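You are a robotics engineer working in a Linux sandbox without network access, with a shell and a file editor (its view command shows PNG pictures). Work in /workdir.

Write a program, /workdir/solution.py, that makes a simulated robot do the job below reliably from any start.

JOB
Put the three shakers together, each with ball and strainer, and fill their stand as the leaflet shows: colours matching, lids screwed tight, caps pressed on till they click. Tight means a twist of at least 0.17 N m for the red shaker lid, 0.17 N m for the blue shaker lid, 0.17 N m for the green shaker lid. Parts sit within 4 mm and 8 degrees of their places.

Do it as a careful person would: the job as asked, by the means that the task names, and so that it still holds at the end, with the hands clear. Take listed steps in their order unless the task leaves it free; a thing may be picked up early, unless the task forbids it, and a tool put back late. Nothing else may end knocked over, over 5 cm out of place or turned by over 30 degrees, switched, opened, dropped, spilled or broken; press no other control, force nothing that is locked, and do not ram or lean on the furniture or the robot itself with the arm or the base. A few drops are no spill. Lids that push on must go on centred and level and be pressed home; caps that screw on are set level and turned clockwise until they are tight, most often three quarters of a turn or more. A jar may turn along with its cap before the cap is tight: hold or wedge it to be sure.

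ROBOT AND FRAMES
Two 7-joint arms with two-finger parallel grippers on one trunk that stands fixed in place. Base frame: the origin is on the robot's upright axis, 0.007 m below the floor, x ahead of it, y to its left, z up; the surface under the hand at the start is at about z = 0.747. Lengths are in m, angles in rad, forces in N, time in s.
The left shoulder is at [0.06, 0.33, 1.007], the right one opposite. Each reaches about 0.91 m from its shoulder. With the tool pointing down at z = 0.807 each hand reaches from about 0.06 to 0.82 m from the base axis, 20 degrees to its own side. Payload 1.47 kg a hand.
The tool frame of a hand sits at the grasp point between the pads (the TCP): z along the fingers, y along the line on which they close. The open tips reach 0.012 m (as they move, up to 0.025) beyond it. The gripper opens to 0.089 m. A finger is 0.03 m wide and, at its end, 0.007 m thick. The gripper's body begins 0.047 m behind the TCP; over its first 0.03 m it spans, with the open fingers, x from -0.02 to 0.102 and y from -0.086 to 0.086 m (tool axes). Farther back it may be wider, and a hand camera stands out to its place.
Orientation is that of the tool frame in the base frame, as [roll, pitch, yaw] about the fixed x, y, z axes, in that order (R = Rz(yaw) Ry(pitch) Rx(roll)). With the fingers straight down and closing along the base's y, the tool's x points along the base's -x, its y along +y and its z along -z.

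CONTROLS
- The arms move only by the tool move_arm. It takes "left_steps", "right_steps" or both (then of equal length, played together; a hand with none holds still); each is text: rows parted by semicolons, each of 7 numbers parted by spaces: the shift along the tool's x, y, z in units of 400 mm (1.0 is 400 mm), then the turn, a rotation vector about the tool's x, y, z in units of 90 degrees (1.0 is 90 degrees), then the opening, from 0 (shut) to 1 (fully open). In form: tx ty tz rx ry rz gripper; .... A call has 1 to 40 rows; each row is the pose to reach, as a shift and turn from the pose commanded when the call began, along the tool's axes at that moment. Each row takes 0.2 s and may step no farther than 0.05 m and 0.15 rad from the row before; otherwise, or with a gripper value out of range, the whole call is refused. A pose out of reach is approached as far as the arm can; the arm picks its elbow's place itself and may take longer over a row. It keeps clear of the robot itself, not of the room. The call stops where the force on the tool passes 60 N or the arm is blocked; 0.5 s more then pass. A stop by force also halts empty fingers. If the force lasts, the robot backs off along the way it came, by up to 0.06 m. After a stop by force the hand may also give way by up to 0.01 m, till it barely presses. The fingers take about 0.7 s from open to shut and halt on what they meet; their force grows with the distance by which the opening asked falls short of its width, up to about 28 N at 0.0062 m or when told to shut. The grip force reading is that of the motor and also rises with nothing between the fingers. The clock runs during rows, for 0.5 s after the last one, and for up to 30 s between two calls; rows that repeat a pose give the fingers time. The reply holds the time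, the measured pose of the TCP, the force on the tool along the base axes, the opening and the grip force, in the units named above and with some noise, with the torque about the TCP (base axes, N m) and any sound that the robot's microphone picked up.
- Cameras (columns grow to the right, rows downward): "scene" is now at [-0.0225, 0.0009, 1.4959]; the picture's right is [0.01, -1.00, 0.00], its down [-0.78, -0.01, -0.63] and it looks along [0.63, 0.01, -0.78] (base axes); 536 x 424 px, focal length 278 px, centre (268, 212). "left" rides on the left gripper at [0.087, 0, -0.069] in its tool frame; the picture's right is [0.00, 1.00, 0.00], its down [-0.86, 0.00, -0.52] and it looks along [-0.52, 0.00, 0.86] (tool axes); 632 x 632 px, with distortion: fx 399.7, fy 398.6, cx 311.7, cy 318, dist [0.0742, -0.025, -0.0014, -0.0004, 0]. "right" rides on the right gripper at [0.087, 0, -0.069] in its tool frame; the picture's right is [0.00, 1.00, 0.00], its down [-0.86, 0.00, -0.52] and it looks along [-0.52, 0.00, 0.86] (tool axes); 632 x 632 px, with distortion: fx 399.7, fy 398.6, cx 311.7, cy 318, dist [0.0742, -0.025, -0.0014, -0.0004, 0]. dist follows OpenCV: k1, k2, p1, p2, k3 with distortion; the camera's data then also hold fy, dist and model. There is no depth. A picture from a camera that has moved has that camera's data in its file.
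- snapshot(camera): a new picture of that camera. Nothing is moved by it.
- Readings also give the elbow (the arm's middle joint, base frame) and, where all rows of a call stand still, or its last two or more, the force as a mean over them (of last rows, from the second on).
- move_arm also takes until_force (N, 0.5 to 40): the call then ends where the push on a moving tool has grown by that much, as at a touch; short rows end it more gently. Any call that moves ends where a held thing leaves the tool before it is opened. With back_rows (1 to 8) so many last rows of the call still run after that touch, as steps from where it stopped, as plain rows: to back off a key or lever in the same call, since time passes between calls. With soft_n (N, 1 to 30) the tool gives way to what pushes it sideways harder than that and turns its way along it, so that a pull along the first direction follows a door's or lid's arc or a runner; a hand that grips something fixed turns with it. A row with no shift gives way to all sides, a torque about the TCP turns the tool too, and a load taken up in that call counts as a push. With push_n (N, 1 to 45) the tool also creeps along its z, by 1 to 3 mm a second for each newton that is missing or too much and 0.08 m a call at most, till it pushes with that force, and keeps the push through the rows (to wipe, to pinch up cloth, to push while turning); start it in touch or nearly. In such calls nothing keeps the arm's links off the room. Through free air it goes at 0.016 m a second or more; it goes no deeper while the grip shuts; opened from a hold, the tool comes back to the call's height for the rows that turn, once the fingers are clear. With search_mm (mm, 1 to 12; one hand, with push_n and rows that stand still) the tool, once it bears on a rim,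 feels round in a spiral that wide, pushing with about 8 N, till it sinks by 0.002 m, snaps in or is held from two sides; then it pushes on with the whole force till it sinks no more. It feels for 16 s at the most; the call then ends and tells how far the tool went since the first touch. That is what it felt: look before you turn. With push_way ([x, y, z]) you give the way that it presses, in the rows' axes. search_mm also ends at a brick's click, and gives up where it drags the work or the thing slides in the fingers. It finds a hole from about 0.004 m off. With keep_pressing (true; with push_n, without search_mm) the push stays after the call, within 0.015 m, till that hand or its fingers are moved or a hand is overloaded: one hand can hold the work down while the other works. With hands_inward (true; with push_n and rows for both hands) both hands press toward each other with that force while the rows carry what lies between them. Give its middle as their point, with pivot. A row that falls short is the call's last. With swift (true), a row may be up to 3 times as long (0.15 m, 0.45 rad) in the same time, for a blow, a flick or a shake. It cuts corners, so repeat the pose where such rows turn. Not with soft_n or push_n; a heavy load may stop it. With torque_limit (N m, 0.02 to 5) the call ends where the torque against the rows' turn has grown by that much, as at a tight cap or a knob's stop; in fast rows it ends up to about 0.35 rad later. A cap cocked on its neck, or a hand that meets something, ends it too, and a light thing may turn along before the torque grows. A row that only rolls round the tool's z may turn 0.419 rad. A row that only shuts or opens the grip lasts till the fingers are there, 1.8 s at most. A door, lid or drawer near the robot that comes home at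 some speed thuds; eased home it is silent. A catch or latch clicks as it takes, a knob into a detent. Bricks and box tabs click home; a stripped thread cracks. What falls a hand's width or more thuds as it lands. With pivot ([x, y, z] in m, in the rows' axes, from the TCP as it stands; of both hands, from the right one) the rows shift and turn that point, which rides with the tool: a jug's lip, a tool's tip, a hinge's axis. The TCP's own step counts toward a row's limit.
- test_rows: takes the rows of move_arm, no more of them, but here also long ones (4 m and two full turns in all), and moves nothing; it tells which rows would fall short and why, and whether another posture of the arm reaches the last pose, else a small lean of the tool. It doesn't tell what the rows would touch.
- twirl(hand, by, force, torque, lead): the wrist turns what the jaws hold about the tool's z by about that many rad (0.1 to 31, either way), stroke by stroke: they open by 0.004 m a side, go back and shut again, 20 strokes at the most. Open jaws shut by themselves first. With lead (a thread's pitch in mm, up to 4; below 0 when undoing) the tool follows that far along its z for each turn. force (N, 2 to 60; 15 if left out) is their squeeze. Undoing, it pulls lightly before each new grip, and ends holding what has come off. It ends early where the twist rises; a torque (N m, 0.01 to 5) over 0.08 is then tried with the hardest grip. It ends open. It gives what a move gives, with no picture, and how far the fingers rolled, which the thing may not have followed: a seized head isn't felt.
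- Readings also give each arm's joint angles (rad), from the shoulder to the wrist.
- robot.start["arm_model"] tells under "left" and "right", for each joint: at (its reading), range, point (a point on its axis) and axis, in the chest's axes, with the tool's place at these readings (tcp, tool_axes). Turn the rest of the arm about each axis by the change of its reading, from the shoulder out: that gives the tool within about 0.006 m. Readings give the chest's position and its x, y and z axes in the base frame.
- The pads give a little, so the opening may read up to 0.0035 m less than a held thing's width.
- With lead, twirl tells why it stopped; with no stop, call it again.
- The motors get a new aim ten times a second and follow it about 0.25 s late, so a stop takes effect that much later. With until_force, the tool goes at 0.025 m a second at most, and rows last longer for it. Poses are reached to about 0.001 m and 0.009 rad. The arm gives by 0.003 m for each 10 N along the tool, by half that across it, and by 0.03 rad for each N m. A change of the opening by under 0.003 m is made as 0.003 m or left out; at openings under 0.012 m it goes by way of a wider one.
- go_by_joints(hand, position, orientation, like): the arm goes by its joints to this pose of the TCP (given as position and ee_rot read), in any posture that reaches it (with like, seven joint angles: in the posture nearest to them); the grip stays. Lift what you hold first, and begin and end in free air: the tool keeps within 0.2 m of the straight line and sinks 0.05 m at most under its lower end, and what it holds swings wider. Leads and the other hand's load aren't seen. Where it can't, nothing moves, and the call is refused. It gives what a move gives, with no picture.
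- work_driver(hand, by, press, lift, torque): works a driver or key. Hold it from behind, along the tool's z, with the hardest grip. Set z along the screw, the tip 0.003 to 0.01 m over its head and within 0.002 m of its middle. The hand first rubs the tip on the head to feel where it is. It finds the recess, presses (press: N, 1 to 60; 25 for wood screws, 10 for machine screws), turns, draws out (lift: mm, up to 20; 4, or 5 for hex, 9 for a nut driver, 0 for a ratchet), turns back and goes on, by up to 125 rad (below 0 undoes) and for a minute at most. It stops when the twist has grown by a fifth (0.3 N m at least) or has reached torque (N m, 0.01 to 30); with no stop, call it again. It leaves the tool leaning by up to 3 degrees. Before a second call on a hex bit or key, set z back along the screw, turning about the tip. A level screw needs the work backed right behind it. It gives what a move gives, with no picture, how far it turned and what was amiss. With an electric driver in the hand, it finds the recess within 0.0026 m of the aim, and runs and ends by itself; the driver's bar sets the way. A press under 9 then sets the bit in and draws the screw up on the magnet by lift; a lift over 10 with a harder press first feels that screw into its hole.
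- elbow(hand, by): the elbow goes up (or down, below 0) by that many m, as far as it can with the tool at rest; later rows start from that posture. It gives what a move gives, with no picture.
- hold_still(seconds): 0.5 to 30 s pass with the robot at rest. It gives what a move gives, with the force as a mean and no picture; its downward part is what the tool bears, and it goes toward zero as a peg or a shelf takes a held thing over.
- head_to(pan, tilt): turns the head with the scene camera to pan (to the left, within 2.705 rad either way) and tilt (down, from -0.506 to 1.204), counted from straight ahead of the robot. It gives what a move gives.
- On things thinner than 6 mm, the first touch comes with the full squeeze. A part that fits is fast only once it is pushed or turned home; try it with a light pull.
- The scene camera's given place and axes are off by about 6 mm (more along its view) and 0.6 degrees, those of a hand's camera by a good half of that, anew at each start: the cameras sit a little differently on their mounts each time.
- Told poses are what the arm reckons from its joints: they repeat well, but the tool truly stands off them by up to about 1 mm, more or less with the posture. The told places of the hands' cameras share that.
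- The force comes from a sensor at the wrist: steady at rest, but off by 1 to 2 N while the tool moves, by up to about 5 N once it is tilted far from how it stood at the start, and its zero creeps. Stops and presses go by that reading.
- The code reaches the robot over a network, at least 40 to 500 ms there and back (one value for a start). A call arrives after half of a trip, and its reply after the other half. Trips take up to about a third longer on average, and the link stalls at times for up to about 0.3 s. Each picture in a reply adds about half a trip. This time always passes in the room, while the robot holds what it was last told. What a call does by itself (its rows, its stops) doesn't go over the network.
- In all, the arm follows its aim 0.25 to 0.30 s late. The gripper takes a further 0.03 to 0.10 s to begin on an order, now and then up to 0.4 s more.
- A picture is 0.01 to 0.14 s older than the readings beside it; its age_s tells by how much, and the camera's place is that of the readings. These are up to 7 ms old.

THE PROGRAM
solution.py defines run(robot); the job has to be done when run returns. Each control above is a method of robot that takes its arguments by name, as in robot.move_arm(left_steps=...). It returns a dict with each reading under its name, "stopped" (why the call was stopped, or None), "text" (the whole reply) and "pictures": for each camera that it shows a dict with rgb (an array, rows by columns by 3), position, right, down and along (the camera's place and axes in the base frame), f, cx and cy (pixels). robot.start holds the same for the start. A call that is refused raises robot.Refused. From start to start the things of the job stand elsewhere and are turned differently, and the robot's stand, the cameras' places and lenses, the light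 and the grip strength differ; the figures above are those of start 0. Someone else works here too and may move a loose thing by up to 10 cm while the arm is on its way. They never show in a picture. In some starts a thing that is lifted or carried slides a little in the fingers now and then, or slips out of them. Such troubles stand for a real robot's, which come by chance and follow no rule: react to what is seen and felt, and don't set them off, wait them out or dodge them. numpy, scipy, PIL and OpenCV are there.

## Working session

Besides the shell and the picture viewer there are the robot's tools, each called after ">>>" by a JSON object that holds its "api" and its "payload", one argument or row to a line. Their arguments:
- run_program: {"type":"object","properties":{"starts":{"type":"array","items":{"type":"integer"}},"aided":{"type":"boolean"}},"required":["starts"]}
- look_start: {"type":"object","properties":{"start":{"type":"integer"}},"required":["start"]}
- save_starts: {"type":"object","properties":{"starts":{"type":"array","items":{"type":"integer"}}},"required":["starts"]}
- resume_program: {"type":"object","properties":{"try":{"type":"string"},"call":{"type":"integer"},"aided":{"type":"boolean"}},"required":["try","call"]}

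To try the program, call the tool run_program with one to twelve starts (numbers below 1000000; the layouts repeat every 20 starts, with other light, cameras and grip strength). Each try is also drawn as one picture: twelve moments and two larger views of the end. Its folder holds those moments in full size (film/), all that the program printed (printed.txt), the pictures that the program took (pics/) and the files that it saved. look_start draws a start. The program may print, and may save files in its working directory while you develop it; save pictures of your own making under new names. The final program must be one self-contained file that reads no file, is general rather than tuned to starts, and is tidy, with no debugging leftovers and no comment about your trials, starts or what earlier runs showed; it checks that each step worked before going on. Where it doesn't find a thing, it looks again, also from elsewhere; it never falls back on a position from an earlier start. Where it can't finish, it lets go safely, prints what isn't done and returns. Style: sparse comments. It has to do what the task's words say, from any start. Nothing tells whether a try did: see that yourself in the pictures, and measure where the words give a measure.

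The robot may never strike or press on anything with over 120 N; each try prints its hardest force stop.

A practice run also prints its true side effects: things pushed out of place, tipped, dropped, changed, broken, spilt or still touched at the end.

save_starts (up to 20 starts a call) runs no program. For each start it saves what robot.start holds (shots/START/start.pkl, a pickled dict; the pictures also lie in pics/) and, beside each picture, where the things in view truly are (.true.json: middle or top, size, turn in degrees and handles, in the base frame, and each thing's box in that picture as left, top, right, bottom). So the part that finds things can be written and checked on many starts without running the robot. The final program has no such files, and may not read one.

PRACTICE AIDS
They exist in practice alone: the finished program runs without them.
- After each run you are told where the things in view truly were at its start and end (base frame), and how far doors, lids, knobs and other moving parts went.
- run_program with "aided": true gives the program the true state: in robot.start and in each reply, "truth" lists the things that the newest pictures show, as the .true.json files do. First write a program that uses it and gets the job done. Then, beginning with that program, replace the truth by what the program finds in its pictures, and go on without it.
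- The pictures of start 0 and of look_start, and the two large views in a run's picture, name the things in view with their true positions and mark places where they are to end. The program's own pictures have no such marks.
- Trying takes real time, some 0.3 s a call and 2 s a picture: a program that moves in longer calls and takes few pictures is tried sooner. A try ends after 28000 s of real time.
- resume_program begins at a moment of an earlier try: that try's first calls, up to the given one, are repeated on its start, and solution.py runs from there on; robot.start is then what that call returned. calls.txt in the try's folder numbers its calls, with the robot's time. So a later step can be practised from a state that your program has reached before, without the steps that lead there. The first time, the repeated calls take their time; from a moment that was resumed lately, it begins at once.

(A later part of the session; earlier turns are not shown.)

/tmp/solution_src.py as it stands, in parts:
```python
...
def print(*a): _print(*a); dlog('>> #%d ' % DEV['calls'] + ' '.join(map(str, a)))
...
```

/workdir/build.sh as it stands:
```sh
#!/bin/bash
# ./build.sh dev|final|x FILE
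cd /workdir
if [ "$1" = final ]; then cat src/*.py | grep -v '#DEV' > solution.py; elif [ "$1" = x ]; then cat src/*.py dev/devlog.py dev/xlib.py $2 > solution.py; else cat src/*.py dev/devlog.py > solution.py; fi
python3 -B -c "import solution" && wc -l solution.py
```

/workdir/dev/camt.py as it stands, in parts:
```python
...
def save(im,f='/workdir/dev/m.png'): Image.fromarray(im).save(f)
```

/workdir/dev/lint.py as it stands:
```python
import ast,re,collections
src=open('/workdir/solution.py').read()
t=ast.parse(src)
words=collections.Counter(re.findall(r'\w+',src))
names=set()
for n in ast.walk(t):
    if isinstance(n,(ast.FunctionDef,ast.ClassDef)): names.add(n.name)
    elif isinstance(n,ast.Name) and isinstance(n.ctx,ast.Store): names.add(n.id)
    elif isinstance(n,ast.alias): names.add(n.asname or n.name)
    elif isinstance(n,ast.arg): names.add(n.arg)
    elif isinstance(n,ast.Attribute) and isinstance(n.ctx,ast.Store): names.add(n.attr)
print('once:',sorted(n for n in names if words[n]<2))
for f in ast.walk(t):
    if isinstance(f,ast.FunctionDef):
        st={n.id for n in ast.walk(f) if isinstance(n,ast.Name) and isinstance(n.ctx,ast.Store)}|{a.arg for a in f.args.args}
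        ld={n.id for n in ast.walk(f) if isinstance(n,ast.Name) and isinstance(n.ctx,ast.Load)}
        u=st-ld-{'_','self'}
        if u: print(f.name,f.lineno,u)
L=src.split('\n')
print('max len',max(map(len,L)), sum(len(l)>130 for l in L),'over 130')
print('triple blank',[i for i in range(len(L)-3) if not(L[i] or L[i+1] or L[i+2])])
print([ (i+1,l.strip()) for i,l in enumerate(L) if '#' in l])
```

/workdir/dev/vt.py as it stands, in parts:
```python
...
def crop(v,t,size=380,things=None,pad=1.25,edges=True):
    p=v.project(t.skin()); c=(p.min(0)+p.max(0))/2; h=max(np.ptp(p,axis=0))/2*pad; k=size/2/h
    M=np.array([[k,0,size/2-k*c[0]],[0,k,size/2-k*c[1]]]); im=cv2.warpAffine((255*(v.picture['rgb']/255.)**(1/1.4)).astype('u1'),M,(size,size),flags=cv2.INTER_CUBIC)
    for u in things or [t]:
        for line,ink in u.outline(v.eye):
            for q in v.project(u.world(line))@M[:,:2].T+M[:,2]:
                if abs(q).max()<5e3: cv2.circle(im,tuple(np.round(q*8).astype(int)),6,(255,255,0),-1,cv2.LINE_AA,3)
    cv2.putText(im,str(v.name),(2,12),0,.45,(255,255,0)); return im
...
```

```bash
cd /workdir; sed -n 1401,1805p solution.py
```

```text
            if above < (0.5 * entry or 0.009):
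                return
            hand.go(over_seat(entry + 0.02, ahead, aside))
        raise Trouble(f"the {thing} doesn't go into its place")

    def let_go(self, hand):
        narrow, hand.load = hand.reading("width") < 0.02, None
        hand.jaws(hand.reading("width") + (0.007 if narrow else LET_GO))
        self.rise(hand)

    def check_seat(self, hand, thing, base):
        seat = seated(thing, base)
        thing.put(seat)
        if thing.kind == "ball" and base.kind == "cup":
            self.travel(hand, hand.within_reach(eye_pose(base.at(0.3), hand.pose.yaw, max(hand.pose.tilt, 0.45))))
            wire = wire_in(hand.look(), base)
            if wire < 0.08:
                raise Trouble(f"the ball is not in the {base}")
        elif base.kind != "shaker":
            spread = FREE if thing.colour in COLOURS and thing.kind != "cap" else STANDING
            if not self.table.confirm([hand.look()], thing, spread):
                raise Trouble(f"the {thing} is not in its place")
            if thing.lean > 0.12 or gap(thing.foot, seat.foot) > 0.009 or thing.foot[2] - seat.foot[2] > 0.006:
                raise Replan(f"the {thing} sits askew")
            thing.foot, thing.axes = np.array([*thing.middle[:2], seat.foot[2]]), seat.axes

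    def transfer(self, thing, base):
        """Takes the thing to its seat on the base, by way of a free place if no single grip will do."""
        self.arrange(thing, lambda place: self.choose(place, base, self.table.besides(thing)))
        choice = self.choose(thing, base)
        if choice is None:
            raise Replan(f"the {thing} is hard to get at")
        hand = choice.hand
        self.tried.append((hand, choice.tilt))
        self.grasp(hand, thing, choice.yaw_from, choice.tilt)
        hand.take(thing)
        self.rise(hand, 3 * HOVER if self.table.unknown(thing) else HOVER)
        try:
            self.set_down(hand, base, choice.yaw_to)
        except Trouble as trouble:
            if hand.load or base.kind == thing.kind or gap(thing.foot, seated(thing, base).foot) > 0.015:
                raise
            print(f"{trouble} right over its place")
            hand.jaws(thing.grip[0])
        self.let_go(hand)
        self.check_seat(hand, thing, base)
        thing.fast = thing.kind == "cap" and "snap" in hand.heard
        self.tried.clear()

    def arrange(self, thing, suits):
        """Moves the thing to a free place that suits, unless its own does."""
        if not suits(thing):
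            self.unblock(thing)
            for place in self.table.free_places(thing):
                if suits(place) and self.choose(thing, place):
                    return self.transfer(thing, place)
            raise Trouble(f"there is no room to handle the {thing}")

    def unblock(self, thing):
        """Moves away the neighbours that keep the hands from the thing."""
        if self.choose(thing, thing):
            return
        loose = filter(self.table.is_loose, self.table.besides(thing))
        near = [other for other in loose if gap(other.foot, thing.middle) < 0.3]
        movable = [other for other in near if not other.fallen and self.choose(other, other)]
        choice = self.choose(thing, thing, self.table.besides(*movable))
        if choice is None:
            self.slide_stand(self.freeing_shift(thing, self.table.besides(*movable)))
            raise Trouble(f"the {thing} was too close to the stand")
        room = partial(choice.hand.clearance, grip_pose(thing, choice.yaw_from, choice.tilt), thing.grip[0] + GAPE)
        for other in movable:
            if room([other]) < 0.01:
                self.arrange(other, lambda at: room([at]) > 0.03)
        raise Replan(f"the {thing} was hemmed in")

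    def can_fill(self, stand):
        shakers = [seated(Thing("shaker", colour, None), stand) for colour in COLOURS]
        fixed = [self.table.things[0], stand] + shakers
        loads = [seated(Thing("tub", "white", None), stand)] + shakers
        loads += [seated(Thing(kind, "white", None), shaker) for kind in ("strainer", "cap") for shaker in shakers]
        return all(self.choose(thing, thing, [other for other in fixed if gap(other.foot, thing.foot) > 0.012])
                   for thing in loads)

    def freeing_shift(self, thing, obstacles):
        """The shortest slide of the stand that lets a hand get at the thing."""
        table = self.table
        moving = [table.stand] + table.riders
        staying = [other for other in obstacles if other not in moving]
        for length, way in product((0.025, 0.04, 0.06, 0.09, 0.13, 0.18), circle(1, 0, n=17)[1:] @ table.stand.axes.T):
            by = length * way
            stand = table.stand.shifted(by)
            if table.bears(stand) and not any(table.in_lane(other, by, 0.006) for other in staying):
                nearly = [other.shifted(by - 0.006 * way) for other in moving]
                if self.choose(thing, thing, nearly + staying) and self.can_fill(stand) and self.stand_grips(by):
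                    return by
        raise Trouble(f"the {thing} can't be gripped where it is")

    def stand_grips(self, by):
        """The ways to slide the stand, best first: a hand, a wall beside an empty hole and a pose."""
        stand, grips = self.table.stand, []
        for (*place, across), tilt, hand in product(WALLS, TILTS[:6], self.hands):
            wall = replace(stand, foot=stand.world(np.array([*place, 0.012 * abs(tilt)])))
            bearing = hand.bearing(wall.foot)
            for off in wrap(np.arctan2(stand.axes[1, 0], stand.axes[0, 0]) + across - bearing + np.array([0, np.pi])):
                pose = grip_pose(wall, bearing + off, tilt)
                slack = min(hand.slack(pose.shifted(UP * HOVER + shift)) for shift in (0, by))
                room = min(hand.clearance(pose, WALL_GAPE, self.table.besides(stand)),
                           hand.clearance(pose.shifted(by), WALL_GAPE, self.table.besides(stand, *self.table.riders)))
                if abs(off) < 1.9 and slack > 0.01 and room > 0.008:
                    grips.append((abs(tilt) + 0.3 * abs(off) + 3 * wall.foot[0], hand, stand.local(wall.foot), pose))
        return [grip[1:] for grip in sorted(grips, key=lambda grip: grip[0])]

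    def slide_stand(self, by):
        """Clears the stand's way, pinches one of its walls and slides it along."""
        table, stand = self.table, self.table.stand
        for thing in filter(table.is_loose, table.things):
            if table.in_lane(thing, by, 0.006):
                self.arrange(thing, lambda at: not table.in_lane(at, by, 0.03))
        grips = self.stand_grips(by)
        if not grips:
            raise Trouble("the stand can't be gripped")
        hand, wall, pose = grips[0]
        with table.riding():
            hand.opening = WALL_GAPE
            self.travel(hand, pose.shifted(UP * HOVER))
            self.sight(hand.look(), stand)
            pose = grip_pose(replace(stand, foot=stand.world(wall)), pose.yaw, pose.tilt)
            gripped = hand.lower(pose) < 0.004 and abs(hand.jaws(0) - GRIPS["stand"][0]) < 0.007
            arrived = gripped and hand.follow([pose.shifted(by)], step=0.005, until_force=20)
            stand.foot = stand.foot + (hand.pose.place - pose.place) * (1, 1, 0)
            hand.jaws(0.04)
            self.rise(hand)
            self.sight(hand.look(), stand)
        if not arrived:
            raise Trouble("the stand didn't come along")

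    def put_aside(self, hand):
        """Puts the load on a free place: on its foot if the hand can tilt nearly far enough, else on its side."""
        thing, upright = hand.load, hand.carrying(UP, 0).tilt
        places, others = self.table.free_places(thing), self.table.besides(thing)
        self.rise(hand, 2 * HOVER)
        for budget, span in product((0.4, 10.0), (0.7, 0.5, 0.25)):
            span += 4 * thing.grip[1]
            lean = np.clip(upright, MID_TILT - span, MID_TILT + span) - upright
            if (0.7 if thing.height < 0.05 else 0.15) < abs(lean) < np.pi / 2 and thing.kind != "strainer":
                lean = np.sign(lean) * np.pi / 2
            below = replace(thing, foot=np.zeros(3), axes=turn((0, lean, 0))).bottom
            for place in places:
                yaw = hand.best_yaw(place, upright + lean, GAPE, others, budget)[1]
                if yaw is None:
                    continue
                pose = hand.carrying(place.foot - UP * (below + 0.006), yaw, lean)
                if hand.slack(pose) > 0 and hand.clearance(pose, thing.grip[0] + LET_GO, others, hand.in_hand) > 0.005:
                    self.travel(hand, hand.within_reach(Pose(place.at(0.22), yaw, min(hand.pose.tilt, pose.tilt))))
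                    self.travel(hand, pose.shifted(UP * HOVER))
                    if self.can_sink(hand, HOVER):
                        hand.lower(pose, 0.002)
                        return self.let_go(hand)
        raise Trouble(f"there is no room to put the {thing} down")

    def stand_up(self, thing):
        """Turns a fallen thing towards upright, as far as one grip allows."""
        self.unblock(thing)
        choice = self.choose(thing, thing)
        hand = choice.hand
        self.tried.append((hand, choice.tilt))
        self.grasp(hand, thing, choice.yaw_from, choice.tilt)
        hand.take(thing)
        self.put_aside(hand)
        self.tried.clear()
        laid = thing.axes[:, 2]
        self.survey(thing)
        # From afar a lying cap looks alike at both ends.
        if thing.kind == "cap" and thing.axes[:2, 2] @ laid[:2] < -0.5:
            thing.put(thing.moved(HALF_TURN))

    def free_hands(self):
        """Puts down what the hands hold and takes them out of the way."""
        for hand in sorted(self.hands, key=lambda hand: hand.pose.tilt):
            if hand.load:
                with suppress(Trouble):
                    self.put_aside(hand)
            if hand.load:
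                hand.lower(hand.pose.shifted(UP * (self.table.floor - hand.load.bottom)))
            if not hand.opening:
                self.let_go(hand)
            if hand.pose is not hand.home:
                self.rise(hand, max(0, self.table.floor + 0.24 - hand.pose.place[2]))
            self.park(hand)


class Job(Mover):
    """The leaflet's steps."""

    def place_stand(self):
        """Draws the stand nearer if a hole is out of reach, and takes out what its cups would bar."""
        table, stand = self.table, self.table.stand
        way = unit(np.array([-stand.foot[0], 0.1 - stand.foot[1], 0]))
        for pull in np.arange(0, 0.26, 0.02):
            if self.can_fill(stand.shifted(way * pull)):
                break
        else:
            raise Trouble("the stand is out of reach")
        if pull:
            self.slide_stand(way * (pull + 0.02))
        cups = [seated(Thing("shaker", colour, None), stand) for colour in COLOURS]
        for thing in [thing for thing in table.things if table.is_loose(thing) and thing.kind != "cup"]:
            later = cups + [other for other in table.besides(thing) if other.kind != "cup"]
            self.arrange(thing, lambda at: self.choose(at, at, later))
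        table.ready = True

    def hold_at(self, place, others):
        """The best way to hold a cup at this place while the other hand turns its lid, if there is any."""
        holds, top = [], grip_pose(replace(place, kind="shaker"), 0, 0).shifted(UP * HOVER)
        close = [thing for thing in others
                 if thing.distance(place.at(0.15)) < 0.085 or thing.distance(place.at(0.01)) < 0.045]
        for hand, yaw in product(self.hands, (1.57, 1.35, 1.8, 1.2, 2.0)):
            pose = grip_pose(place, -hand.side * yaw, np.pi / 2, SIDE_GRIP)
            flange = pose.place - 0.247 * pose.ahead
            bent = flange[0] > 0.3 and yaw + hand.side * hand.bearing(flange) > 1.2
            if bent and self.other(hand).slack(top) > 0.012 and hand.slack(pose) > 0.02:
                blocking = [thing for thing in others if thing in close or hand.clearance(pose, OPEN, [thing]) < 0.012]
                if all(map(self.table.is_loose, blocking)):
                    holds.append(Hold(hand, pose, blocking))
        holds.sort(key=lambda hold: len(hold.blocking) + 2 * self.tried.count((hold.hand, hold.pose.yaw)))
        return holds[0] if holds else None

    def make_room(self, place, hold):
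        room = partial(hold.hand.clearance, hold.pose, OPEN)
        for thing in hold.blocking:
            self.arrange(thing, lambda at: room([at]) > 0.03 and gap(at.foot, place.foot) > 0.12)

    def take_out(self, cup):
        """Puts the cup on a cleared place where one hand can hold it and the other turn its lid."""
        options = []
        for place in self.table.free_places(cup, 0.0):
            nearby = [place.shifted((x, y, 0)) for x, y in ((0, 0), (0.004, 0.004), (0.004, -0.004), (-0.005, 0))]
            holds = list(takewhile(bool, (self.hold_at(near, self.table.besides(cup)) for near in nearby)))
            if len(holds) == len(nearby):
                options.append((max(len(hold.blocking) for hold in holds), place, holds[0]))
                if not options[-1][0]:
                    break
        if not options:
            raise Trouble("there is no room to screw a lid on")
        _, place, hold = min(options, key=lambda option: option[0])
        self.make_room(place, hold)
        self.transfer(cup, place)

    def add(self, kind, colour):
        vessel = self.table.vessel(colour)
        if kind == "lid" and not self.hold_at(vessel, self.table.besides(vessel)):
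            self.take_out(vessel)
        parts = self.table.get(kind, colour)
        parts.sort(key=lambda part: (gap(part.foot, vessel.foot) > 0.02, -part.foot[1]))
        part = next((part for part in parts if self.choose(part, vessel)), None) or next(
            (part for part in parts if self.choose(part, part)), parts[0])
        self.transfer(part, vessel)
        self.table.pack(vessel, part)

    def tighten(self, colour):
        """One hand holds the cup from the side while the other turns the lid."""
        shaker = self.table.vessel(colour)
        hold = self.hold_at(shaker, self.table.besides(shaker))
        if not hold:
            return self.take_out(shaker)
        self.make_room(shaker, hold)
        holder, hand = hold.hand, self.other(hold.hand)
        self.tried.append((holder, hold.pose.yaw))
        self.grasp(holder, shaker, hold.pose.yaw, np.pi / 2, SIDE_GRIP)
        lid = seated(shaker.contents[-1], shaker)
        over = grip_pose(shaker, hand.bearing(shaker.foot), 0, SCREW_GRIP).shifted(UP * 0.04)
        hand.opening = SCREW_GRIP[0] + 0.016
        self.travel(hand, over)
        if not self.table.confirm([hand.look()], lid, others=()):
            raise Trouble(f"the {lid} is not on its cup")
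        centred = replace(shaker, foot=np.array([*lid.foot[:2], self.table.floor]))
        grip = grip_pose(centred, over.yaw + 1.0, 0, SCREW_GRIP)
        hand.go(grip.shifted(UP * 0.04))
        if hand.lower(grip) > 0.004:
            raise Trouble(f"something is in the way at the {lid}")
        tight = hand.screw(16, TIGHT)
        self.rise(hand)
        self.travel(hand, over)
        seen = self.table.confirm([hand.look()], lid, others=())
        home = seen and lid.foot[2] - self.table.floor < DRUMS["shaker"][1][1] + 0.0035
        shaker.foot = np.array([*lid.foot[:2], self.table.floor])
        self.park(hand)
        holder.jaws(OPEN)
        self.rise(holder, 0.13)
        if not (tight and home):
            raise Replan(f"the {lid} is not tight yet")
        shaker.kind, shaker.contents[-1].fast = "shaker", True
        self.tried.clear()

    def press_cap(self, colour):
        """Presses on the cap with the shut finger tips until it clicks."""
        shaker = self.table.vessel(colour)
        cap = shaker.contents[-1]
        choice = self.choose(seated(cap, shaker), shaker)
        if choice is None:
            raise Trouble(f"the {cap} is out of reach")
        hand, pose = choice.hand, Pose(UP, choice.yaw_from, 1.3 * choice.tilt)
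        tip = pose.axes @ (-0.015 * np.sign(pose.tilt), 0, tip_length(0))
        hand.opening, hand.heard = OPEN, ""
        self.travel(hand, hand.within_reach(replace(pose, place=shaker.at(shaker.height + HOVER) - tip)))
        self.sight(hand.look(), shaker)
        pose.place = shaker.at(shaker.height) - tip
        hand.jaws(0.001)
        hand.go(pose.shifted(UP * 0.012), step=0.015)
        above = hand.lower(pose.shifted(-UP * 0.006), 0.002) - 0.006
        for force, deeper in ((15, 0), (30, 0), (45, 0), (40, 0.012)):
            if above < 0.007 and not cap.fast:
                hand.play([hand.pose] * 8, push_n=force, push_way=(-UP @ pose.axes).tolist())
                if deeper:
                    hand.play([hand.pose.shifted(-UP * deeper)] * 4)
                cap.fast = "snap" in hand.heard
        self.rise(hand)
        if not cap.fast and above < -0.002:
            self.table.unpack(shaker)
            raise Trouble(f"the {cap} is not on its spout")
        if not cap.fast:
            raise Replan(f"the {cap} didn't click")

    def check_inside(self, vessel):
        """After a fall, a lid has to be tightened again, and what was in an open cup has to be seen there."""
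        if vessel.kind == "shaker":
            vessel.contents[-1].fast = False
        elif vessel.kind == "cup" and vessel.contents:
            hand = self.hands[int(vessel.foot[1] < 0)]
            hand.opening = OPEN
            self.travel(hand, hand.within_reach(Pose(vessel.at(0.22), hand.bearing(vessel.foot), 0.4)))
            part = self.table.unpack(vessel)
            self.check_seat(hand, part, vessel)
            self.table.pack(vessel, part)
        vessel.shaken = False

    def steps(self):
        """Each step as (name, whether it is done, how to do it)."""
        table = self.table
        vessels, tub = [table.vessel(colour) for colour in COLOURS], table.get("tub")[0]

        def adding(kind, vessel):
            done = len(vessel.contents) > FILLING.index(kind)
            return f"{vessel.colour} shaker's {kind}", done, partial(self.add, kind, vessel.colour)

        def placing(name, thing, done=False):
            return f"{name} in the stand", done or table.in_its_hole(thing), partial(self.transfer, thing, table.stand)

        def is_fast(kind, vessel):
            return any(part.fast for part in vessel.contents if part.kind == kind)

        fallen = [thing for thing in table.things if table.is_loose(thing) and thing.fallen]
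        for thing in sorted(fallen, key=lambda thing: not self.choose(thing, thing)):
            yield f"{thing} upright", False, partial(self.stand_up, thing)
        for vessel in vessels:
            yield f"{vessel} checked after its fall", not vessel.shaken, partial(self.check_inside, vessel)
        yield "stand within reach", table.ready, self.place_stand
        for cup in sorted(vessels, key=lambda cup: -cup.foot[0]):
            yield placing(f"{cup.colour} cup", cup, len(cup.contents) > 1)
        for kind, cup in product(("ball", "strainer"), vessels):
            yield adding(kind, cup)
        for shaker in vessels:
            yield adding("lid", shaker)
            yield f"{shaker.colour} lid tight", is_fast("lid", shaker), partial(self.tighten, shaker.colour)
            yield placing(f"{shaker.colour} shaker", shaker)
        for shaker in vessels:
            yield adding("cap", shaker)
            yield f"{shaker.colour} cap clicked", is_fast("cap", shaker), partial(self.press_cap, shaker.colour)
        yield placing("tub", tub)

    def left_to_do(self):
        return {name: action for name, done, action in self.steps() if not done}

    def work(self):
        """Does the first open step until none is left. After trouble, and at the end, it looks over the whole table."""
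        attempts, looked = Counter(), True
        while (todo := self.left_to_do()) or not looked:
            name, action = next(iter(todo.items()), ("last look", self.survey))
            attempts[name] += 1
            if attempts[name] > 12:
                raise Trouble(f"the step '{name}' keeps failing")
            try:
                action()
                looked = not todo
            except Trouble as trouble:
                print(f"{name}: {trouble}")
                if not todo:
                    raise
                if not isinstance(trouble, Replan) or any(hand.load for hand in self.hands):
                    self.free_hands()
                    self.survey()


def run(robot):
    job = Job(robot)
    try:
        job.wake()
        job.survey()
        job.work()
        print("All three shakers and the tub are in the stand.")
    except Trouble as trouble:
        with suppress(Trouble):
            job.free_hands()
        undone = (", ".join(job.left_to_do()) or "the last check") if job.table.complete else "the whole job"
        print(f"Stopped because {trouble}. Not done: {undone}.")
```

```bash
cd /workdir; for f in src/*.py; do echo "== $f"; head -c 30 $f | od -c | head -2; tail -c 20 $f | od -c | head -2; done; cat /tmp/dryall.txt; pgrep -fa dry.py
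```

```text
== src/a_model.py
0000000   "   "   "   P   u   t   s       t   h   e       t   h   r   e
0000020   e       s   h   a   k   e   r   s       t   o   g   e
0000000   f   o   r       l   i   n   e       i   n       l   i   n   e
0000020   s   ]  \n  \n
== src/b_vision.py
0000000   c   l   a   s   s       C   a   m   e   r   a   :  \n        
0000020           "   "   "   W   h   a   t       h   a   s    
0000000   m   b   d   a       h   i   t   :       -   h   i   t   [   0
0000020   ]   )  \n  \n
== src/c_motion.py
0000000  \n   @   d   a   t   a   c   l   a   s   s  \n   c   l   a   s
0000020   s       P   o   s   e   :  \n                   "   "
0000000                               r   e   t   u   r   n       b   e
0000020   s   t  \n  \n
== src/d_table.py
0000000  \n   d   e   f       s   e   a   t   e   d   (   t   h   i   n
0000020   g   ,       b   a   s   e   )   :  \n                
0000000   i   s       n   o   t       t   o       b   e       s   e   e
0000020   n   "   )  \n
== src/e_job.py
0000000  \n  \n   @   d   a   t   a   c   l   a   s   s  \n   c   l   a
0000020   s   s       C   h   o   i   c   e   :  \n            
0000000   t       d   o   n   e   :       {   u   n   d   o   n   e   }
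0000020   .   "   )  \n
0 ok 2s 23 moves; tilts  l-1.57 l-1.57 l-1.57
1 ok 5s 25 moves;  l-1.57 l-1.57 l-1.57
2 ok 3s 22 moves;  l-1.57 l-1.57 l-1.57
3 ok 3s 22 moves;  r1.57 r1.57 r1.57
4 ok 4s 24 moves; tilts  l-1.57 l-1.57 l-1.57
5 ok 4s 22 moves;  l-2.0 l-2.0 l-2.0
6 ok 2s 22 moves;  l-1.57 l-1.57 l-1.57
7 ok 6s 23 moves; tilts  r1.35 r1.57 r1.57
8 ok 3s 23 moves;  l-1.57 l-1.57 l-1.57
9 ok 4s 23 moves;  l-1.57 l-1.57 l-1.57
10 ok 5s 24 moves;  l-1.57 l-1.57 l-1.57
11 ok 5s 23 moves;  r1.57 r1.57 r1.57
12 ok 5s 23 moves;  l-1.57 l-1.57 l-1.57
13 ok 4s 24 moves;  l-1.57 r1.8 r1.8
14 ok 3s 22 moves;  l-1.57 l-1.57 l-1.57
15 ok 7s 27 moves; tilts  pull [-0.15563323 -0.03712545  r1.57 r1.57 r1.57
16 ok 6s 23 moves;  l-1.57 l-1.57 l-1.8
17 ok 3s 24 moves;  l-1.57 l-1.57 l-1.57
18 ok 6s 26 moves;  pull [-0.13985162  0.00644397  r1.35 r1.35 r1.57
19 ok 7s 23 moves;  l-1.57 l-1.57 l-1.57
```

```bash
cd /workdir; echo >> src/a_model.py; ./build.sh final; python3 dev/lint.py | head -5; cp solution.py dev/final_052.py; grep -n -B3 '^class Camera' solution.py; grep -nE 'open\(|pickle|truth|np\.save|imwrite' solution.py
```

```text
1806 solution.py
once: ['__str__']
hides 309 {'eye', 'margin'}
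outline 312 {'eye'}
max len 120 0 over 130
triple blank []
314-        return [(line, "black") for line in lines] + [(line[::-1] * (1, -1, 1), "black") for line in lines]
315-
316-
317:class Camera:
```

>>> {"api": "run_program", "payload": {
  "starts": [161,143,144,145,146,147,148]
}}

```text
start 161: the program ran to its end; ended at 1470 s after 715 calls; force stops 0; side effects: none; picture: runs/052_start161/film.png
truly, at the start (base frame, m): shaker stand middle [0.681, 0.202, 0.763], turned -85.0 degrees; red shaker cup middle [0.838, 0.461, 0.825], turned -74.0 degrees; whisk ball middle [0.405, 0.518, 0.764], turned 106.0 degrees; strainer middle [0.532, 0.358, 0.758], turned -170.0 degrees; blue shaker cup middle [0.67, 0.506, 0.825], turned -139.0 degrees; whisk ball middle [0.546, 0.555, 0.764], turned 178.0 degrees; strainer middle [0.495, 0.15, 0.758], turned -171.0 degrees; green shaker cup middle [0.48, 0.5, 0.825], turned -80.0 degrees; whisk ball middle [0.451, 0.207, 0.764], turned -77.0 degrees; strainer middle [0.826, 0.286, 0.758], turned 30.0 degrees; whey tub middle [0.446, 0.296, 0.789], turned -158.0 degrees; red shaker lid middle [0.59, -0.159, 0.768], turned 178.0 degrees; red spout cap middle [0.486, -0.216, 0.756], turned -134.0 degrees; blue shaker lid middle [0.491, -0.082, 0.768], turned 165.0 degrees; blue spout cap middle [0.534, 0.007, 0.756], turned -23.0 degrees; green shaker lid middle [0.633, -0.069, 0.768], turned 9.0 degrees
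truly, at the end (base frame, m): shaker stand middle [0.681, 0.202, 0.763], turned -85.0 degrees; red shaker cup middle [0.67, 0.337, 0.833], turned -96.0 degrees; blue shaker cup middle [0.677, 0.247, 0.833], turned 147.0 degrees; green shaker cup middle [0.685, 0.157, 0.833], turned -141.0 degrees; whey tub middle [0.694, 0.067, 0.797], turned -106.0 degrees; red shaker lid middle [0.67, 0.336, 0.918], turned 0.0 degrees; red spout cap middle [0.67, 0.336, 0.934], turned -38.0 degrees; blue shaker lid middle [0.677, 0.247, 0.918], turned 10.0 degrees; blue spout cap middle [0.677, 0.247, 0.934], turned -19.0 degrees; green shaker lid middle [0.685, 0.157, 0.918], turned -112.0 degrees; green spout cap middle [0.685, 0.157, 0.934], turned 13.0 degrees; cable sheave middle [0.551, -0.535, 0.756], turned -85.0 degrees
tub in the stand: the tub doesn't go into its place
All three shakers and the tub are in the stand.

start 143: the program ran to its end; ended at 1433 s after 634 calls; force stops 0; side effects: none; picture: runs/052_start143/film.png
truly, at the start (base frame, m): shaker stand middle [0.686, -0.045, 0.75], turned -87.0 degrees; red shaker cup middle [0.84, 0.342, 0.812], turned -95.0 degrees; whisk ball middle [0.522, 0.288, 0.751], turned 88.0 degrees; strainer middle [0.585, -0.078, 0.745], turned -53.0 degrees; blue shaker cup middle [0.663, 0.353, 0.812], turned 108.0 degrees; whisk ball middle [0.461, 0.099, 0.751], turned 93.0 degrees; strainer middle [0.553, 0.221, 0.745], turned -178.0 degrees; green shaker cup middle [0.641, 0.226, 0.812], turned -70.0 degrees; whisk ball middle [0.404, 0.157, 0.751], turned 144.0 degrees; strainer middle [0.565, 0.133, 0.745], turned 158.0 degrees; whey tub middle [0.555, 0.041, 0.776], turned -130.0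 degrees; red shaker lid middle [0.692, -0.409, 0.755], turned 31.0 degrees; red spout cap middle [0.523, -0.113, 0.743], turned 29.0 degrees; blue shaker lid middle [0.583, -0.326, 0.755], turned 36.0 degrees; blue spout cap middle [0.524, -0.402, 0.743], turned 1.0 degrees; green shaker lid middle [0.571, -0.227, 0.755], turned 177.0 degrees
truly, at the end (base frame, m): shaker stand middle [0.687, -0.045, 0.75], turned -87.0 degrees; red shaker cup middle [0.68, 0.089, 0.82], turned -131.0 degrees; blue shaker cup middle [0.684, 0.0, 0.82], turned 46.0 degrees; green shaker cup middle [0.689, -0.091, 0.82], turned -128.0 degrees; whey tub middle [0.693, -0.181, 0.784], turned -142.0 degrees; red shaker lid middle [0.68, 0.089, 0.905], turned -121.0 degrees; red spout cap middle [0.68, 0.089, 0.921], turned 52.0 degrees; blue shaker lid middle [0.684, 0.0, 0.905], turned -56.0 degrees; blue spout cap middle [0.684, 0.0, 0.921], turned -19.0 degrees; green shaker lid middle [0.689, -0.091, 0.905], turned 28.0 degrees; green spout cap middle [0.689, -0.091, 0.921], turned 169.0 degrees; address label middle [0.491, 0.567, 0.809], turned -86.0 degrees; label feeder middle [0.517, 0.569, 0.772], turned -86.0 degrees; red tape gun middle [0.403, 0.72, 0.763], turned 6.0 degrees
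green shaker's cap: the green cap slipped out of the fingers
All three shakers and the tub are in the stand.

start 144: the program ran to its end; ended at 1285 s after 602 calls; force stops 0; side effects: none; picture: runs/052_start144/film.png
truly, at the start (base frame, m): shaker stand middle [0.743, 0.136, 0.762], turned -96.0 degrees; red shaker cup middle [0.541, 0.298, 0.824], turned -86.0 degrees; whisk ball middle [0.772, 0.46, 0.764], turned -122.0 degrees; strainer middle [0.623, 0.43, 0.757], turned 43.0 degrees; blue shaker cup middle [0.619, 0.106, 0.824], turned 95.0 degrees; whisk ball middle [0.639, 0.351, 0.764], turned -168.0 degrees; strainer middle [0.493, 0.002, 0.757], turned -34.0 degrees; green shaker cup middle [0.685, 0.522, 0.824], turned -101.0 degrees; strainer middle [0.58, 0.188, 0.757], turned 57.0 degrees; whey tub middle [0.497, -0.249, 0.788], turned 145.0 degrees; red shaker lid middle [0.711, -0.126, 0.767], turned 74.0 degrees; red spout cap middle [0.547, 0.113, 0.756], turned 36.0 degrees; blue shaker lid middle [0.495, -0.1, 0.767], turned -51.0 degrees; blue spout cap middle [0.633, -0.272, 0.756], turned 115.0 degrees; green shaker lid middle [0.605, -0.119, 0.767], turned 142.0 degrees; green spout cap middle [0.6, -0.009, 0.756], turned 129.0 degrees
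truly, at the end (base frame, m): shaker stand middle [0.743, 0.136, 0.762], turned -96.0 degrees; red shaker cup middle [0.759, 0.27, 0.832], turned -22.0 degrees; blue shaker cup middle [0.748, 0.181, 0.832], turned 89.0 degrees; green shaker cup middle [0.739, 0.091, 0.832], turned -155.0 degrees; whey tub middle [0.728, 0.001, 0.796], turned 161.0 degrees; red shaker lid middle [0.759, 0.27, 0.918], turned -32.0 degrees; red spout cap middle [0.759, 0.27, 0.934], turned 44.0 degrees; blue shaker lid middle [0.748, 0.181, 0.918], turned 90.0 degrees; blue spout cap middle [0.748, 0.181, 0.934], turned 171.0 degrees; green shaker lid middle [0.739, 0.091, 0.917], turned -68.0 degrees; green spout cap middle [0.739, 0.091, 0.934], turned 142.0 degrees; cable sheave middle [0.503, -0.602, 0.755], turned -94.0 degrees
All three shakers and the tub are in the stand.

start 145: the program ran to its end; ended at 1374 s after 603 calls; force stops 0; side effects: none; picture: runs/052_start145/film.png
truly, at the start (base frame, m): shaker stand middle [0.695, -0.055, 0.76], turned -91.0 degrees; red shaker cup middle [0.84, 0.035, 0.821], turned -50.0 degrees; whisk ball middle [0.446, 0.091, 0.761], turned 89.0 degrees; strainer middle [0.57, -0.139, 0.754], turned 35.0 degrees; blue shaker cup middle [0.541, 0.11, 0.821], turned -40.0 degrees; whisk ball middle [0.659, 0.25, 0.761], turned -135.0 degrees; strainer middle [0.575, 0.25, 0.754], turned 74.0 degrees; green shaker cup middle [0.647, 0.335, 0.821], turned -6.0 degrees; whisk ball middle [0.452, 0.294, 0.761], turned 79.0 degrees; strainer middle [0.491, -0.219, 0.754], turned -173.0 degrees; whey tub middle [0.529, -0.043, 0.786], turned 118.0 degrees; red shaker lid middle [0.66, -0.427, 0.765],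 turned -35.0 degrees; red spout cap middle [0.471, -0.149, 0.753], turned 12.0 degrees; blue shaker lid middle [0.544, -0.311, 0.765], turned -35.0 degrees; blue spout cap middle [0.482, -0.439, 0.753], turned -157.0 degrees; green shaker lid middle [0.66, -0.305, 0.765], turned 152.0 degrees
truly, at the end (base frame, m): shaker stand middle [0.695, -0.055, 0.76], turned -91.0 degrees; red shaker cup middle [0.698, 0.08, 0.829], turned -57.0 degrees; blue shaker cup middle [0.697, -0.01, 0.829], turned -53.0 degrees; green shaker cup middle [0.695, -0.1, 0.829], turned -46.0 degrees; whey tub middle [0.694, -0.19, 0.794], turned 122.0 degrees; red shaker lid middle [0.698, 0.08, 0.915], turned 177.0 degrees; red spout cap middle [0.698, 0.08, 0.931], turned 28.0 degrees; blue shaker lid middle [0.697, -0.01, 0.915], turned -174.0 degrees; blue spout cap middle [0.697, -0.01, 0.931], turned -116.0 degrees; green shaker lid middle [0.695, -0.1, 0.915], turned -30.0 degrees; green spout cap middle [0.695, -0.1, 0.931], turned -75.0 degrees; address label middle [0.564, 0.57, 0.819], turned -91.0 degrees; label feeder middle [0.59, 0.57, 0.781], turned -91.0 degrees
All three shakers and the tub are in the stand.

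start 146: the program ran to its end; ended at 1463 s after 571 calls; force stops 0; side effects: none; picture: runs/052_start146/film.png
truly, at the start (base frame, m): shaker stand middle [0.708, 0.04, 0.747], turned -88.0 degrees; red shaker cup middle [0.554, 0.255, 0.808], turned 16.0 degrees; whisk ball middle [0.618, 0.437, 0.748], turned -3.0 degrees; strainer middle [0.39, 0.286, 0.741], turned 55.0 degrees; blue shaker cup middle [0.551, 0.176, 0.808], turned -86.0 degrees; whisk ball middle [0.517, 0.371, 0.748], turned -106.0 degrees; strainer middle [0.777, 0.266, 0.741], turned 91.0 degrees; green shaker cup middle [0.646, 0.345, 0.808], turned 78.0 degrees; whisk ball middle [0.856, 0.204, 0.748], turned -70.0 degrees; strainer middle [0.527, 0.062, 0.741], turned -13.0 degrees; whey tub middle [0.562, -0.141, 0.773], turned 90.0 degrees; red shaker lid middle [0.684, -0.372, 0.752], turned -174.0 degrees; red spout cap middle [0.598, 0.041, 0.74], turned 71.0 degrees; blue shaker lid middle [0.479, -0.104, 0.752], turned -178.0 degrees; blue spout cap middle [0.593, -0.318, 0.74], turned -33.0 degrees; green shaker lid middle [0.505, -0.318, 0.752], turned 59.0 degrees
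truly, at the end (base frame, m): shaker stand middle [0.708, 0.04, 0.747], turned -88.0 degrees; red shaker cup middle [0.703, 0.175, 0.816], turned 54.0 degrees; blue shaker cup middle [0.707, 0.085, 0.816], turned -132.0 degrees; green shaker cup middle [0.711, -0.005, 0.816], turned 38.0 degrees; whey tub middle [0.714, -0.095, 0.781], turned 100.0 degrees; red shaker lid middle [0.703, 0.175, 0.902], turned 29.0 degrees; red spout cap middle [0.703, 0.175, 0.918], turned 120.0 degrees; blue shaker lid middle [0.707, 0.085, 0.902], turned -19.0 degrees; blue spout cap middle [0.707, 0.085, 0.918], turned 1.0 degrees; green shaker lid middle [0.711, -0.005, 0.902], turned -82.0 degrees; green spout cap middle [0.711, -0.005, 0.918], turned -80.0 degrees; address label middle [0.514, 0.639, 0.806], turned -87.0 degrees; label feeder middle [0.54, 0.64, 0.768], turned -87.0 degrees
All three shakers and the tub are in the stand.

start 147: the program ran to its end; ended at 1357 s after 624 calls; force stops 0; side effects: none; picture: runs/052_start147/film.png
truly, at the start (base frame, m): shaker stand middle [0.734, 0.118, 0.758], turned -87.0 degrees; red shaker cup middle [0.637, 0.041, 0.82], turned -172.0 degrees; whisk ball middle [0.571, 0.362, 0.759], turned 85.0 degrees; strainer middle [0.628, 0.149, 0.753], turned 110.0 degrees; blue shaker cup middle [0.655, 0.349, 0.82], turned -176.0 degrees; whisk ball middle [0.5, 0.242, 0.759], turned 100.0 degrees; strainer middle [0.529, 0.108, 0.753], turned -7.0 degrees; green shaker cup middle [0.647, 0.46, 0.82], turned 152.0 degrees; whisk ball middle [0.495, 0.346, 0.759], turned 90.0 degrees; strainer middle [0.484, -0.026, 0.753], turned -73.0 degrees; whey tub middle [0.616, -0.038, 0.784],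 turned 15.0 degrees; red shaker lid middle [0.645, -0.252, 0.763], turned -153.0 degrees; red spout cap middle [0.477, 0.043, 0.751], turned -80.0 degrees; blue shaker lid middle [0.588, -0.131, 0.763], turned 15.0 degrees; blue spout cap middle [0.444, -0.208, 0.751], turned 94.0 degrees; green shaker lid middle [0.73, -0.138, 0.763], turned -109.0 degrees
truly, at the end (base frame, m): shaker stand middle [0.734, 0.118, 0.758], turned -87.0 degrees; red shaker cup middle [0.728, 0.252, 0.828], turned 159.0 degrees; blue shaker cup middle [0.733, 0.163, 0.828], turned 165.0 degrees; green shaker cup middle [0.737, 0.074, 0.828], turned 82.0 degrees; whey tub middle [0.741, -0.017, 0.792], turned 23.0 degrees; red shaker lid middle [0.728, 0.252, 0.913], turned 25.0 degrees; red spout cap middle [0.728, 0.252, 0.929], turned -51.0 degrees; blue shaker lid middle [0.733, 0.163, 0.913], turned -57.0 degrees; blue spout cap middle [0.733, 0.163, 0.929], turned 146.0 degrees; green shaker lid middle [0.737, 0.074, 0.913], turned 72.0 degrees; green spout cap middle [0.737, 0.074, 0.929], turned -116.0 degrees; address label middle [0.533, 0.716, 0.817], turned -86.0 degrees
green shaker's strainer: the strainer is not where it was
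All three shakers and the tub are in the stand.

start 148: the program ran to its end; ended at 1450 s after 571 calls; force stops 0; side effects: none; picture: runs/052_start148/film.png
truly, at the start (base frame, m): shaker stand middle [0.627, -0.135, 0.766], turned -96.0 degrees; red shaker cup middle [0.512, -0.022, 0.827], turned 96.0 degrees; whisk ball middle [0.818, 0.129, 0.767], turned -167.0 degrees; strainer middle [0.516, 0.073, 0.76], turned -83.0 degrees; blue shaker cup middle [0.512, 0.163, 0.827], turned -148.0 degrees; whisk ball middle [0.426, 0.074, 0.767], turned 25.0 degrees; strainer middle [0.385, -0.128, 0.76], turned -50.0 degrees; green shaker cup middle [0.59, 0.246, 0.827], turned -176.0 degrees; whisk ball middle [0.763, 0.053, 0.767], turned -62.0 degrees; strainer middle [0.406, -0.232, 0.76], turned 63.0 degrees; whey tub middle [0.505, -0.102, 0.792], turned 78.0 degrees; red shaker lid middle [0.457, -0.537, 0.771], turned 4.0 degrees; red spout cap middle [0.568, -0.478, 0.759], turned 39.0 degrees; blue shaker lid middle [0.495, -0.362, 0.771], turned -24.0 degrees; blue spout cap middle [0.32, -0.345, 0.759], turned 156.0 degrees; green shaker lid middle [0.602, -0.395, 0.771], turned 96.0 degrees
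truly, at the end (base frame, m): shaker stand middle [0.627, -0.135, 0.766], turned -96.0 degrees; red shaker cup middle [0.641, -0.001, 0.835], turned 79.0 degrees; blue shaker cup middle [0.632, -0.09, 0.835], turned 154.0 degrees; green shaker cup middle [0.623, -0.179, 0.835], turned 156.0 degrees; whey tub middle [0.614, -0.27, 0.8], turned 57.0 degrees; red shaker lid middle [0.641, -0.001, 0.921], turned -115.0 degrees; red spout cap middle [0.641, -0.001, 0.937], turned 85.0 degrees; blue shaker lid middle [0.632, -0.09, 0.921], turned 172.0 degrees; blue spout cap middle [0.632, -0.09, 0.937], turned -177.0 degrees; green shaker lid middle [0.623, -0.179, 0.921], turned 13.0 degrees; green spout cap middle [0.623, -0.179, 0.937], turned -122.0 degrees; address label middle [0.523, 0.525, 0.825], turned -95.0 degrees; label feeder middle [0.549, 0.523, 0.787], turned -95.0 degrees; red tape gun middle [0.462, 0.691, 0.779], turned -3.0 degrees
All three shakers and the tub are in the stand.
```

```bash
cd /workdir; cmp solution.py dev/final_052.py && echo same; ls runs/052_start161; wc -l runs/052_start161/calls.txt; cut -c1-220 runs/052_start161/calls.txt | sed -n 555,625p
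```

```text
same
calls.txt
film
film.png
pics
printed.txt
solution.py
715 runs/052_start161/calls.txt
555 1152.8 s snapshot
556 1155.6 s move_arm
557 1155.6 s snapshot
558 1157.0 s move_arm
559 1157.1 s snapshot
560 1158.7 s move_arm
561 1161.5 s move_arm
562 1161.5 s snapshot
563 1163.0 s move_arm
564 1165.3 s move_arm
565 1166.5 s move_arm
566 1167.5 s move_arm
567 1169.7 s move_arm
568 1169.7 s snapshot
569 1171.2 s move_arm
570 1176.5 s move_arm
571 1177.8 s move_arm
572 1178.7 s move_arm
573 1180.9 s move_arm
574 1181.0 s snapshot
575 1182.4 s move_arm
576 1188.0 s move_arm
577 1189.3 s move_arm
578 1190.3 s move_arm
579 1192.5 s move_arm
580 1192.5 s snapshot
581 1194.0 s move_arm
582 1199.3 s move_arm
583 1200.5 s move_arm
584 1201.6 s move_arm
585 1203.8 s move_arm
586 1203.8 s snapshot
587 1205.2 s move_arm
588 1210.5 s move_arm
589 1211.7 s move_arm
590 1212.6 s move_arm
591 1214.8 s move_arm
592 1214.9 s snapshot
593 1216.3 s move_arm
594 1222.1 s move_arm
595 1223.5 s move_arm
596 1224.8 s move_arm
597 1225.9 s move_arm
598 1227.8 s move_arm
599 1231.0 s move_arm
600 1233.6 s move_arm
601 1238.9 s move_arm
602 1240.3 s move_arm
603 1241.9 s move_arm
604 1244.2 s move_arm
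605 1249.0 s move_arm
606 1250.6 s move_arm
607 1253.8 s move_arm
608 1253.8 s snapshot
609 1257.0 s move_arm
610 1257.1 s snapshot
611 1260.5 s move_arm
612 1260.5 s snapshot
613 1264.1 s move_arm
614 1264.2 s snapshot
615 1267.7 s move_arm
616 1267.7 s snapshot
617 1270.9 s move_arm
618 1271.0 s snapshot
619 1275.8 s move_arm
620 1275.8 s snapshot
621 1280.6 s move_arm
622 1283.4 s move_arm
623 1283.4 s snapshot
624 1288.2 s move_arm
625 1289.2 s move_arm
```

View /workdir/runs/052_start161/film.png

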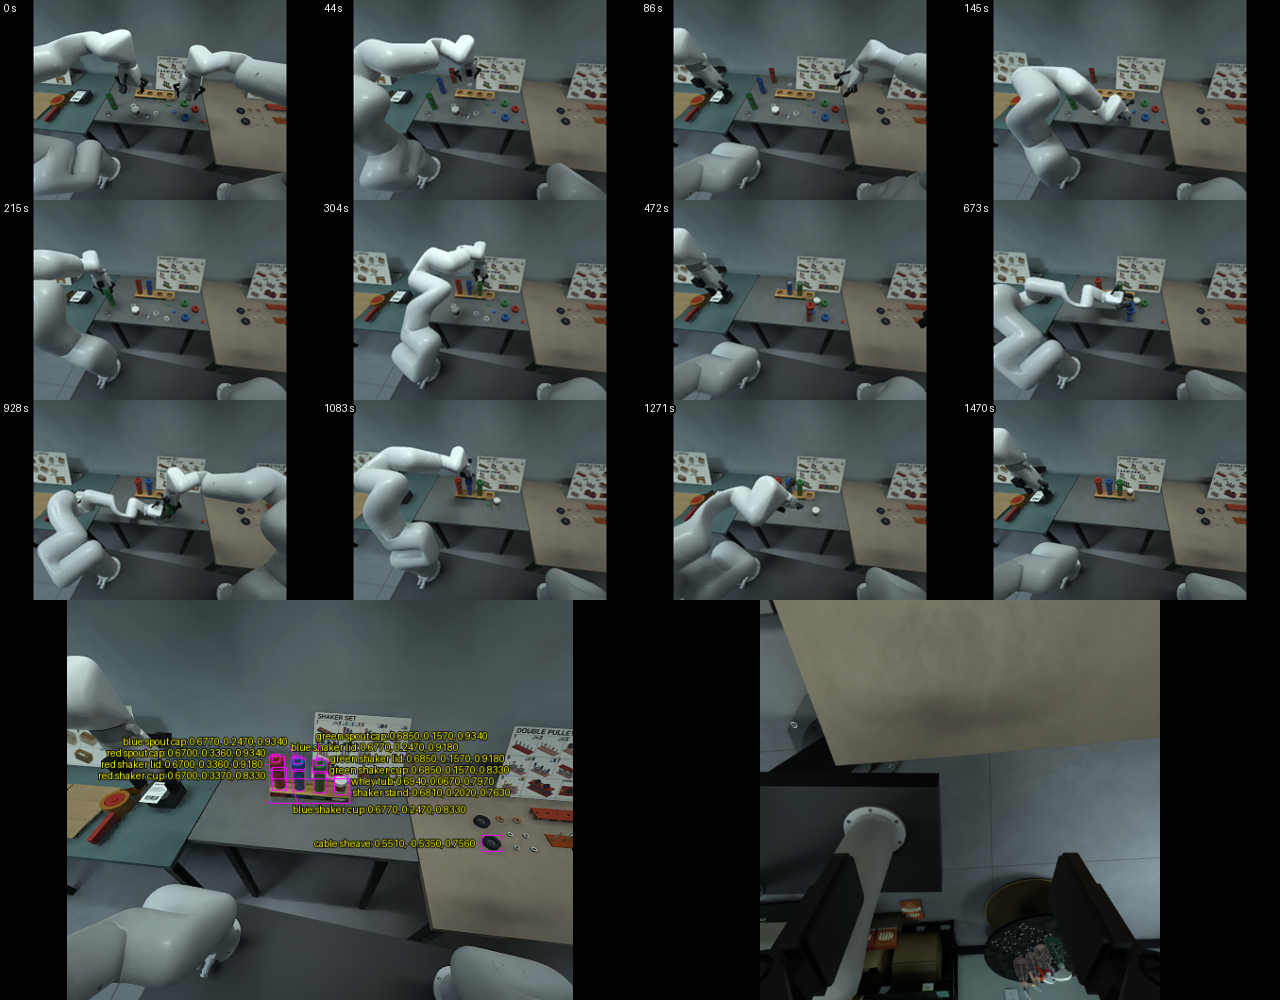

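```bash
cd /workdir; ls runs/052_start161/film; python3 - <<'E'
import glob,os
from PIL import Image, ImageDraw
r='runs/052_start161'
snaps=[int(l.split()[0]) for l in open(r+'/calls.txt') if 'snapshot' in l]
pics=sorted(glob.glob(r+'/pics/*.png'))
print(len(snaps),len(pics),pics[:5],pics[-3:])
E
```

```text
00_0s.png
01_44s.png
02_86s.png
03_145s.png
04_215s.png
05_304s.png
06_472s.png
07_673s.png
08_928s.png
09_1083s.png
10_1271s.png
11_1470s.png
202 205 ['runs/052_start161/pics/000_left.png', 'runs/052_start161/pics/000_right.png', 'runs/052_start161/pics/000_scene.png', 'runs/052_start161/pics/008_left.png', 'runs/052_start161/pics/011_left.png'] ['runs/052_start161/pics/762_right.png', 'runs/052_start161/pics/765_right.png', 'runs/052_start161/pics/768_right.png']
```

```bash
cd /workdir; python3 - <<'E'
import glob,os
from PIL import Image, ImageDraw
r='runs/052_start161'
snaps=[int(l.split()[0]) for l in open(r+'/calls.txt') if 'snapshot' in l]
pics=sorted(glob.glob(r+'/pics/*.png'))[3:]
m=dict(zip(snaps,pics))
want=[555,557,559,562,568,574,580,586,592]
im=Image.new('RGB',(3*500,3*500))
for i,c in enumerate(want):
    p=Image.open(m[c]).resize((500,500)); ImageDraw.Draw(p).text((5,5),f"{c} {os.path.basename(m[c])}",fill='yellow'); im.paste(p,(i%3*500,i//3*500))
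im.save('dev/a.png')
im=Image.new('RGB',(3*510,2*400))
for i,s in enumerate((143,144,145,146,147,148)):
    p=Image.open(f'runs/052_start{s}/film.png').crop((65,600,575,1000)); ImageDraw.Draw(p).text((5,5),str(s),fill='white'); im.paste(p,(i%3*510,i//3*400))
im.save('dev/b.png')
E
```

```text
(no output)
```

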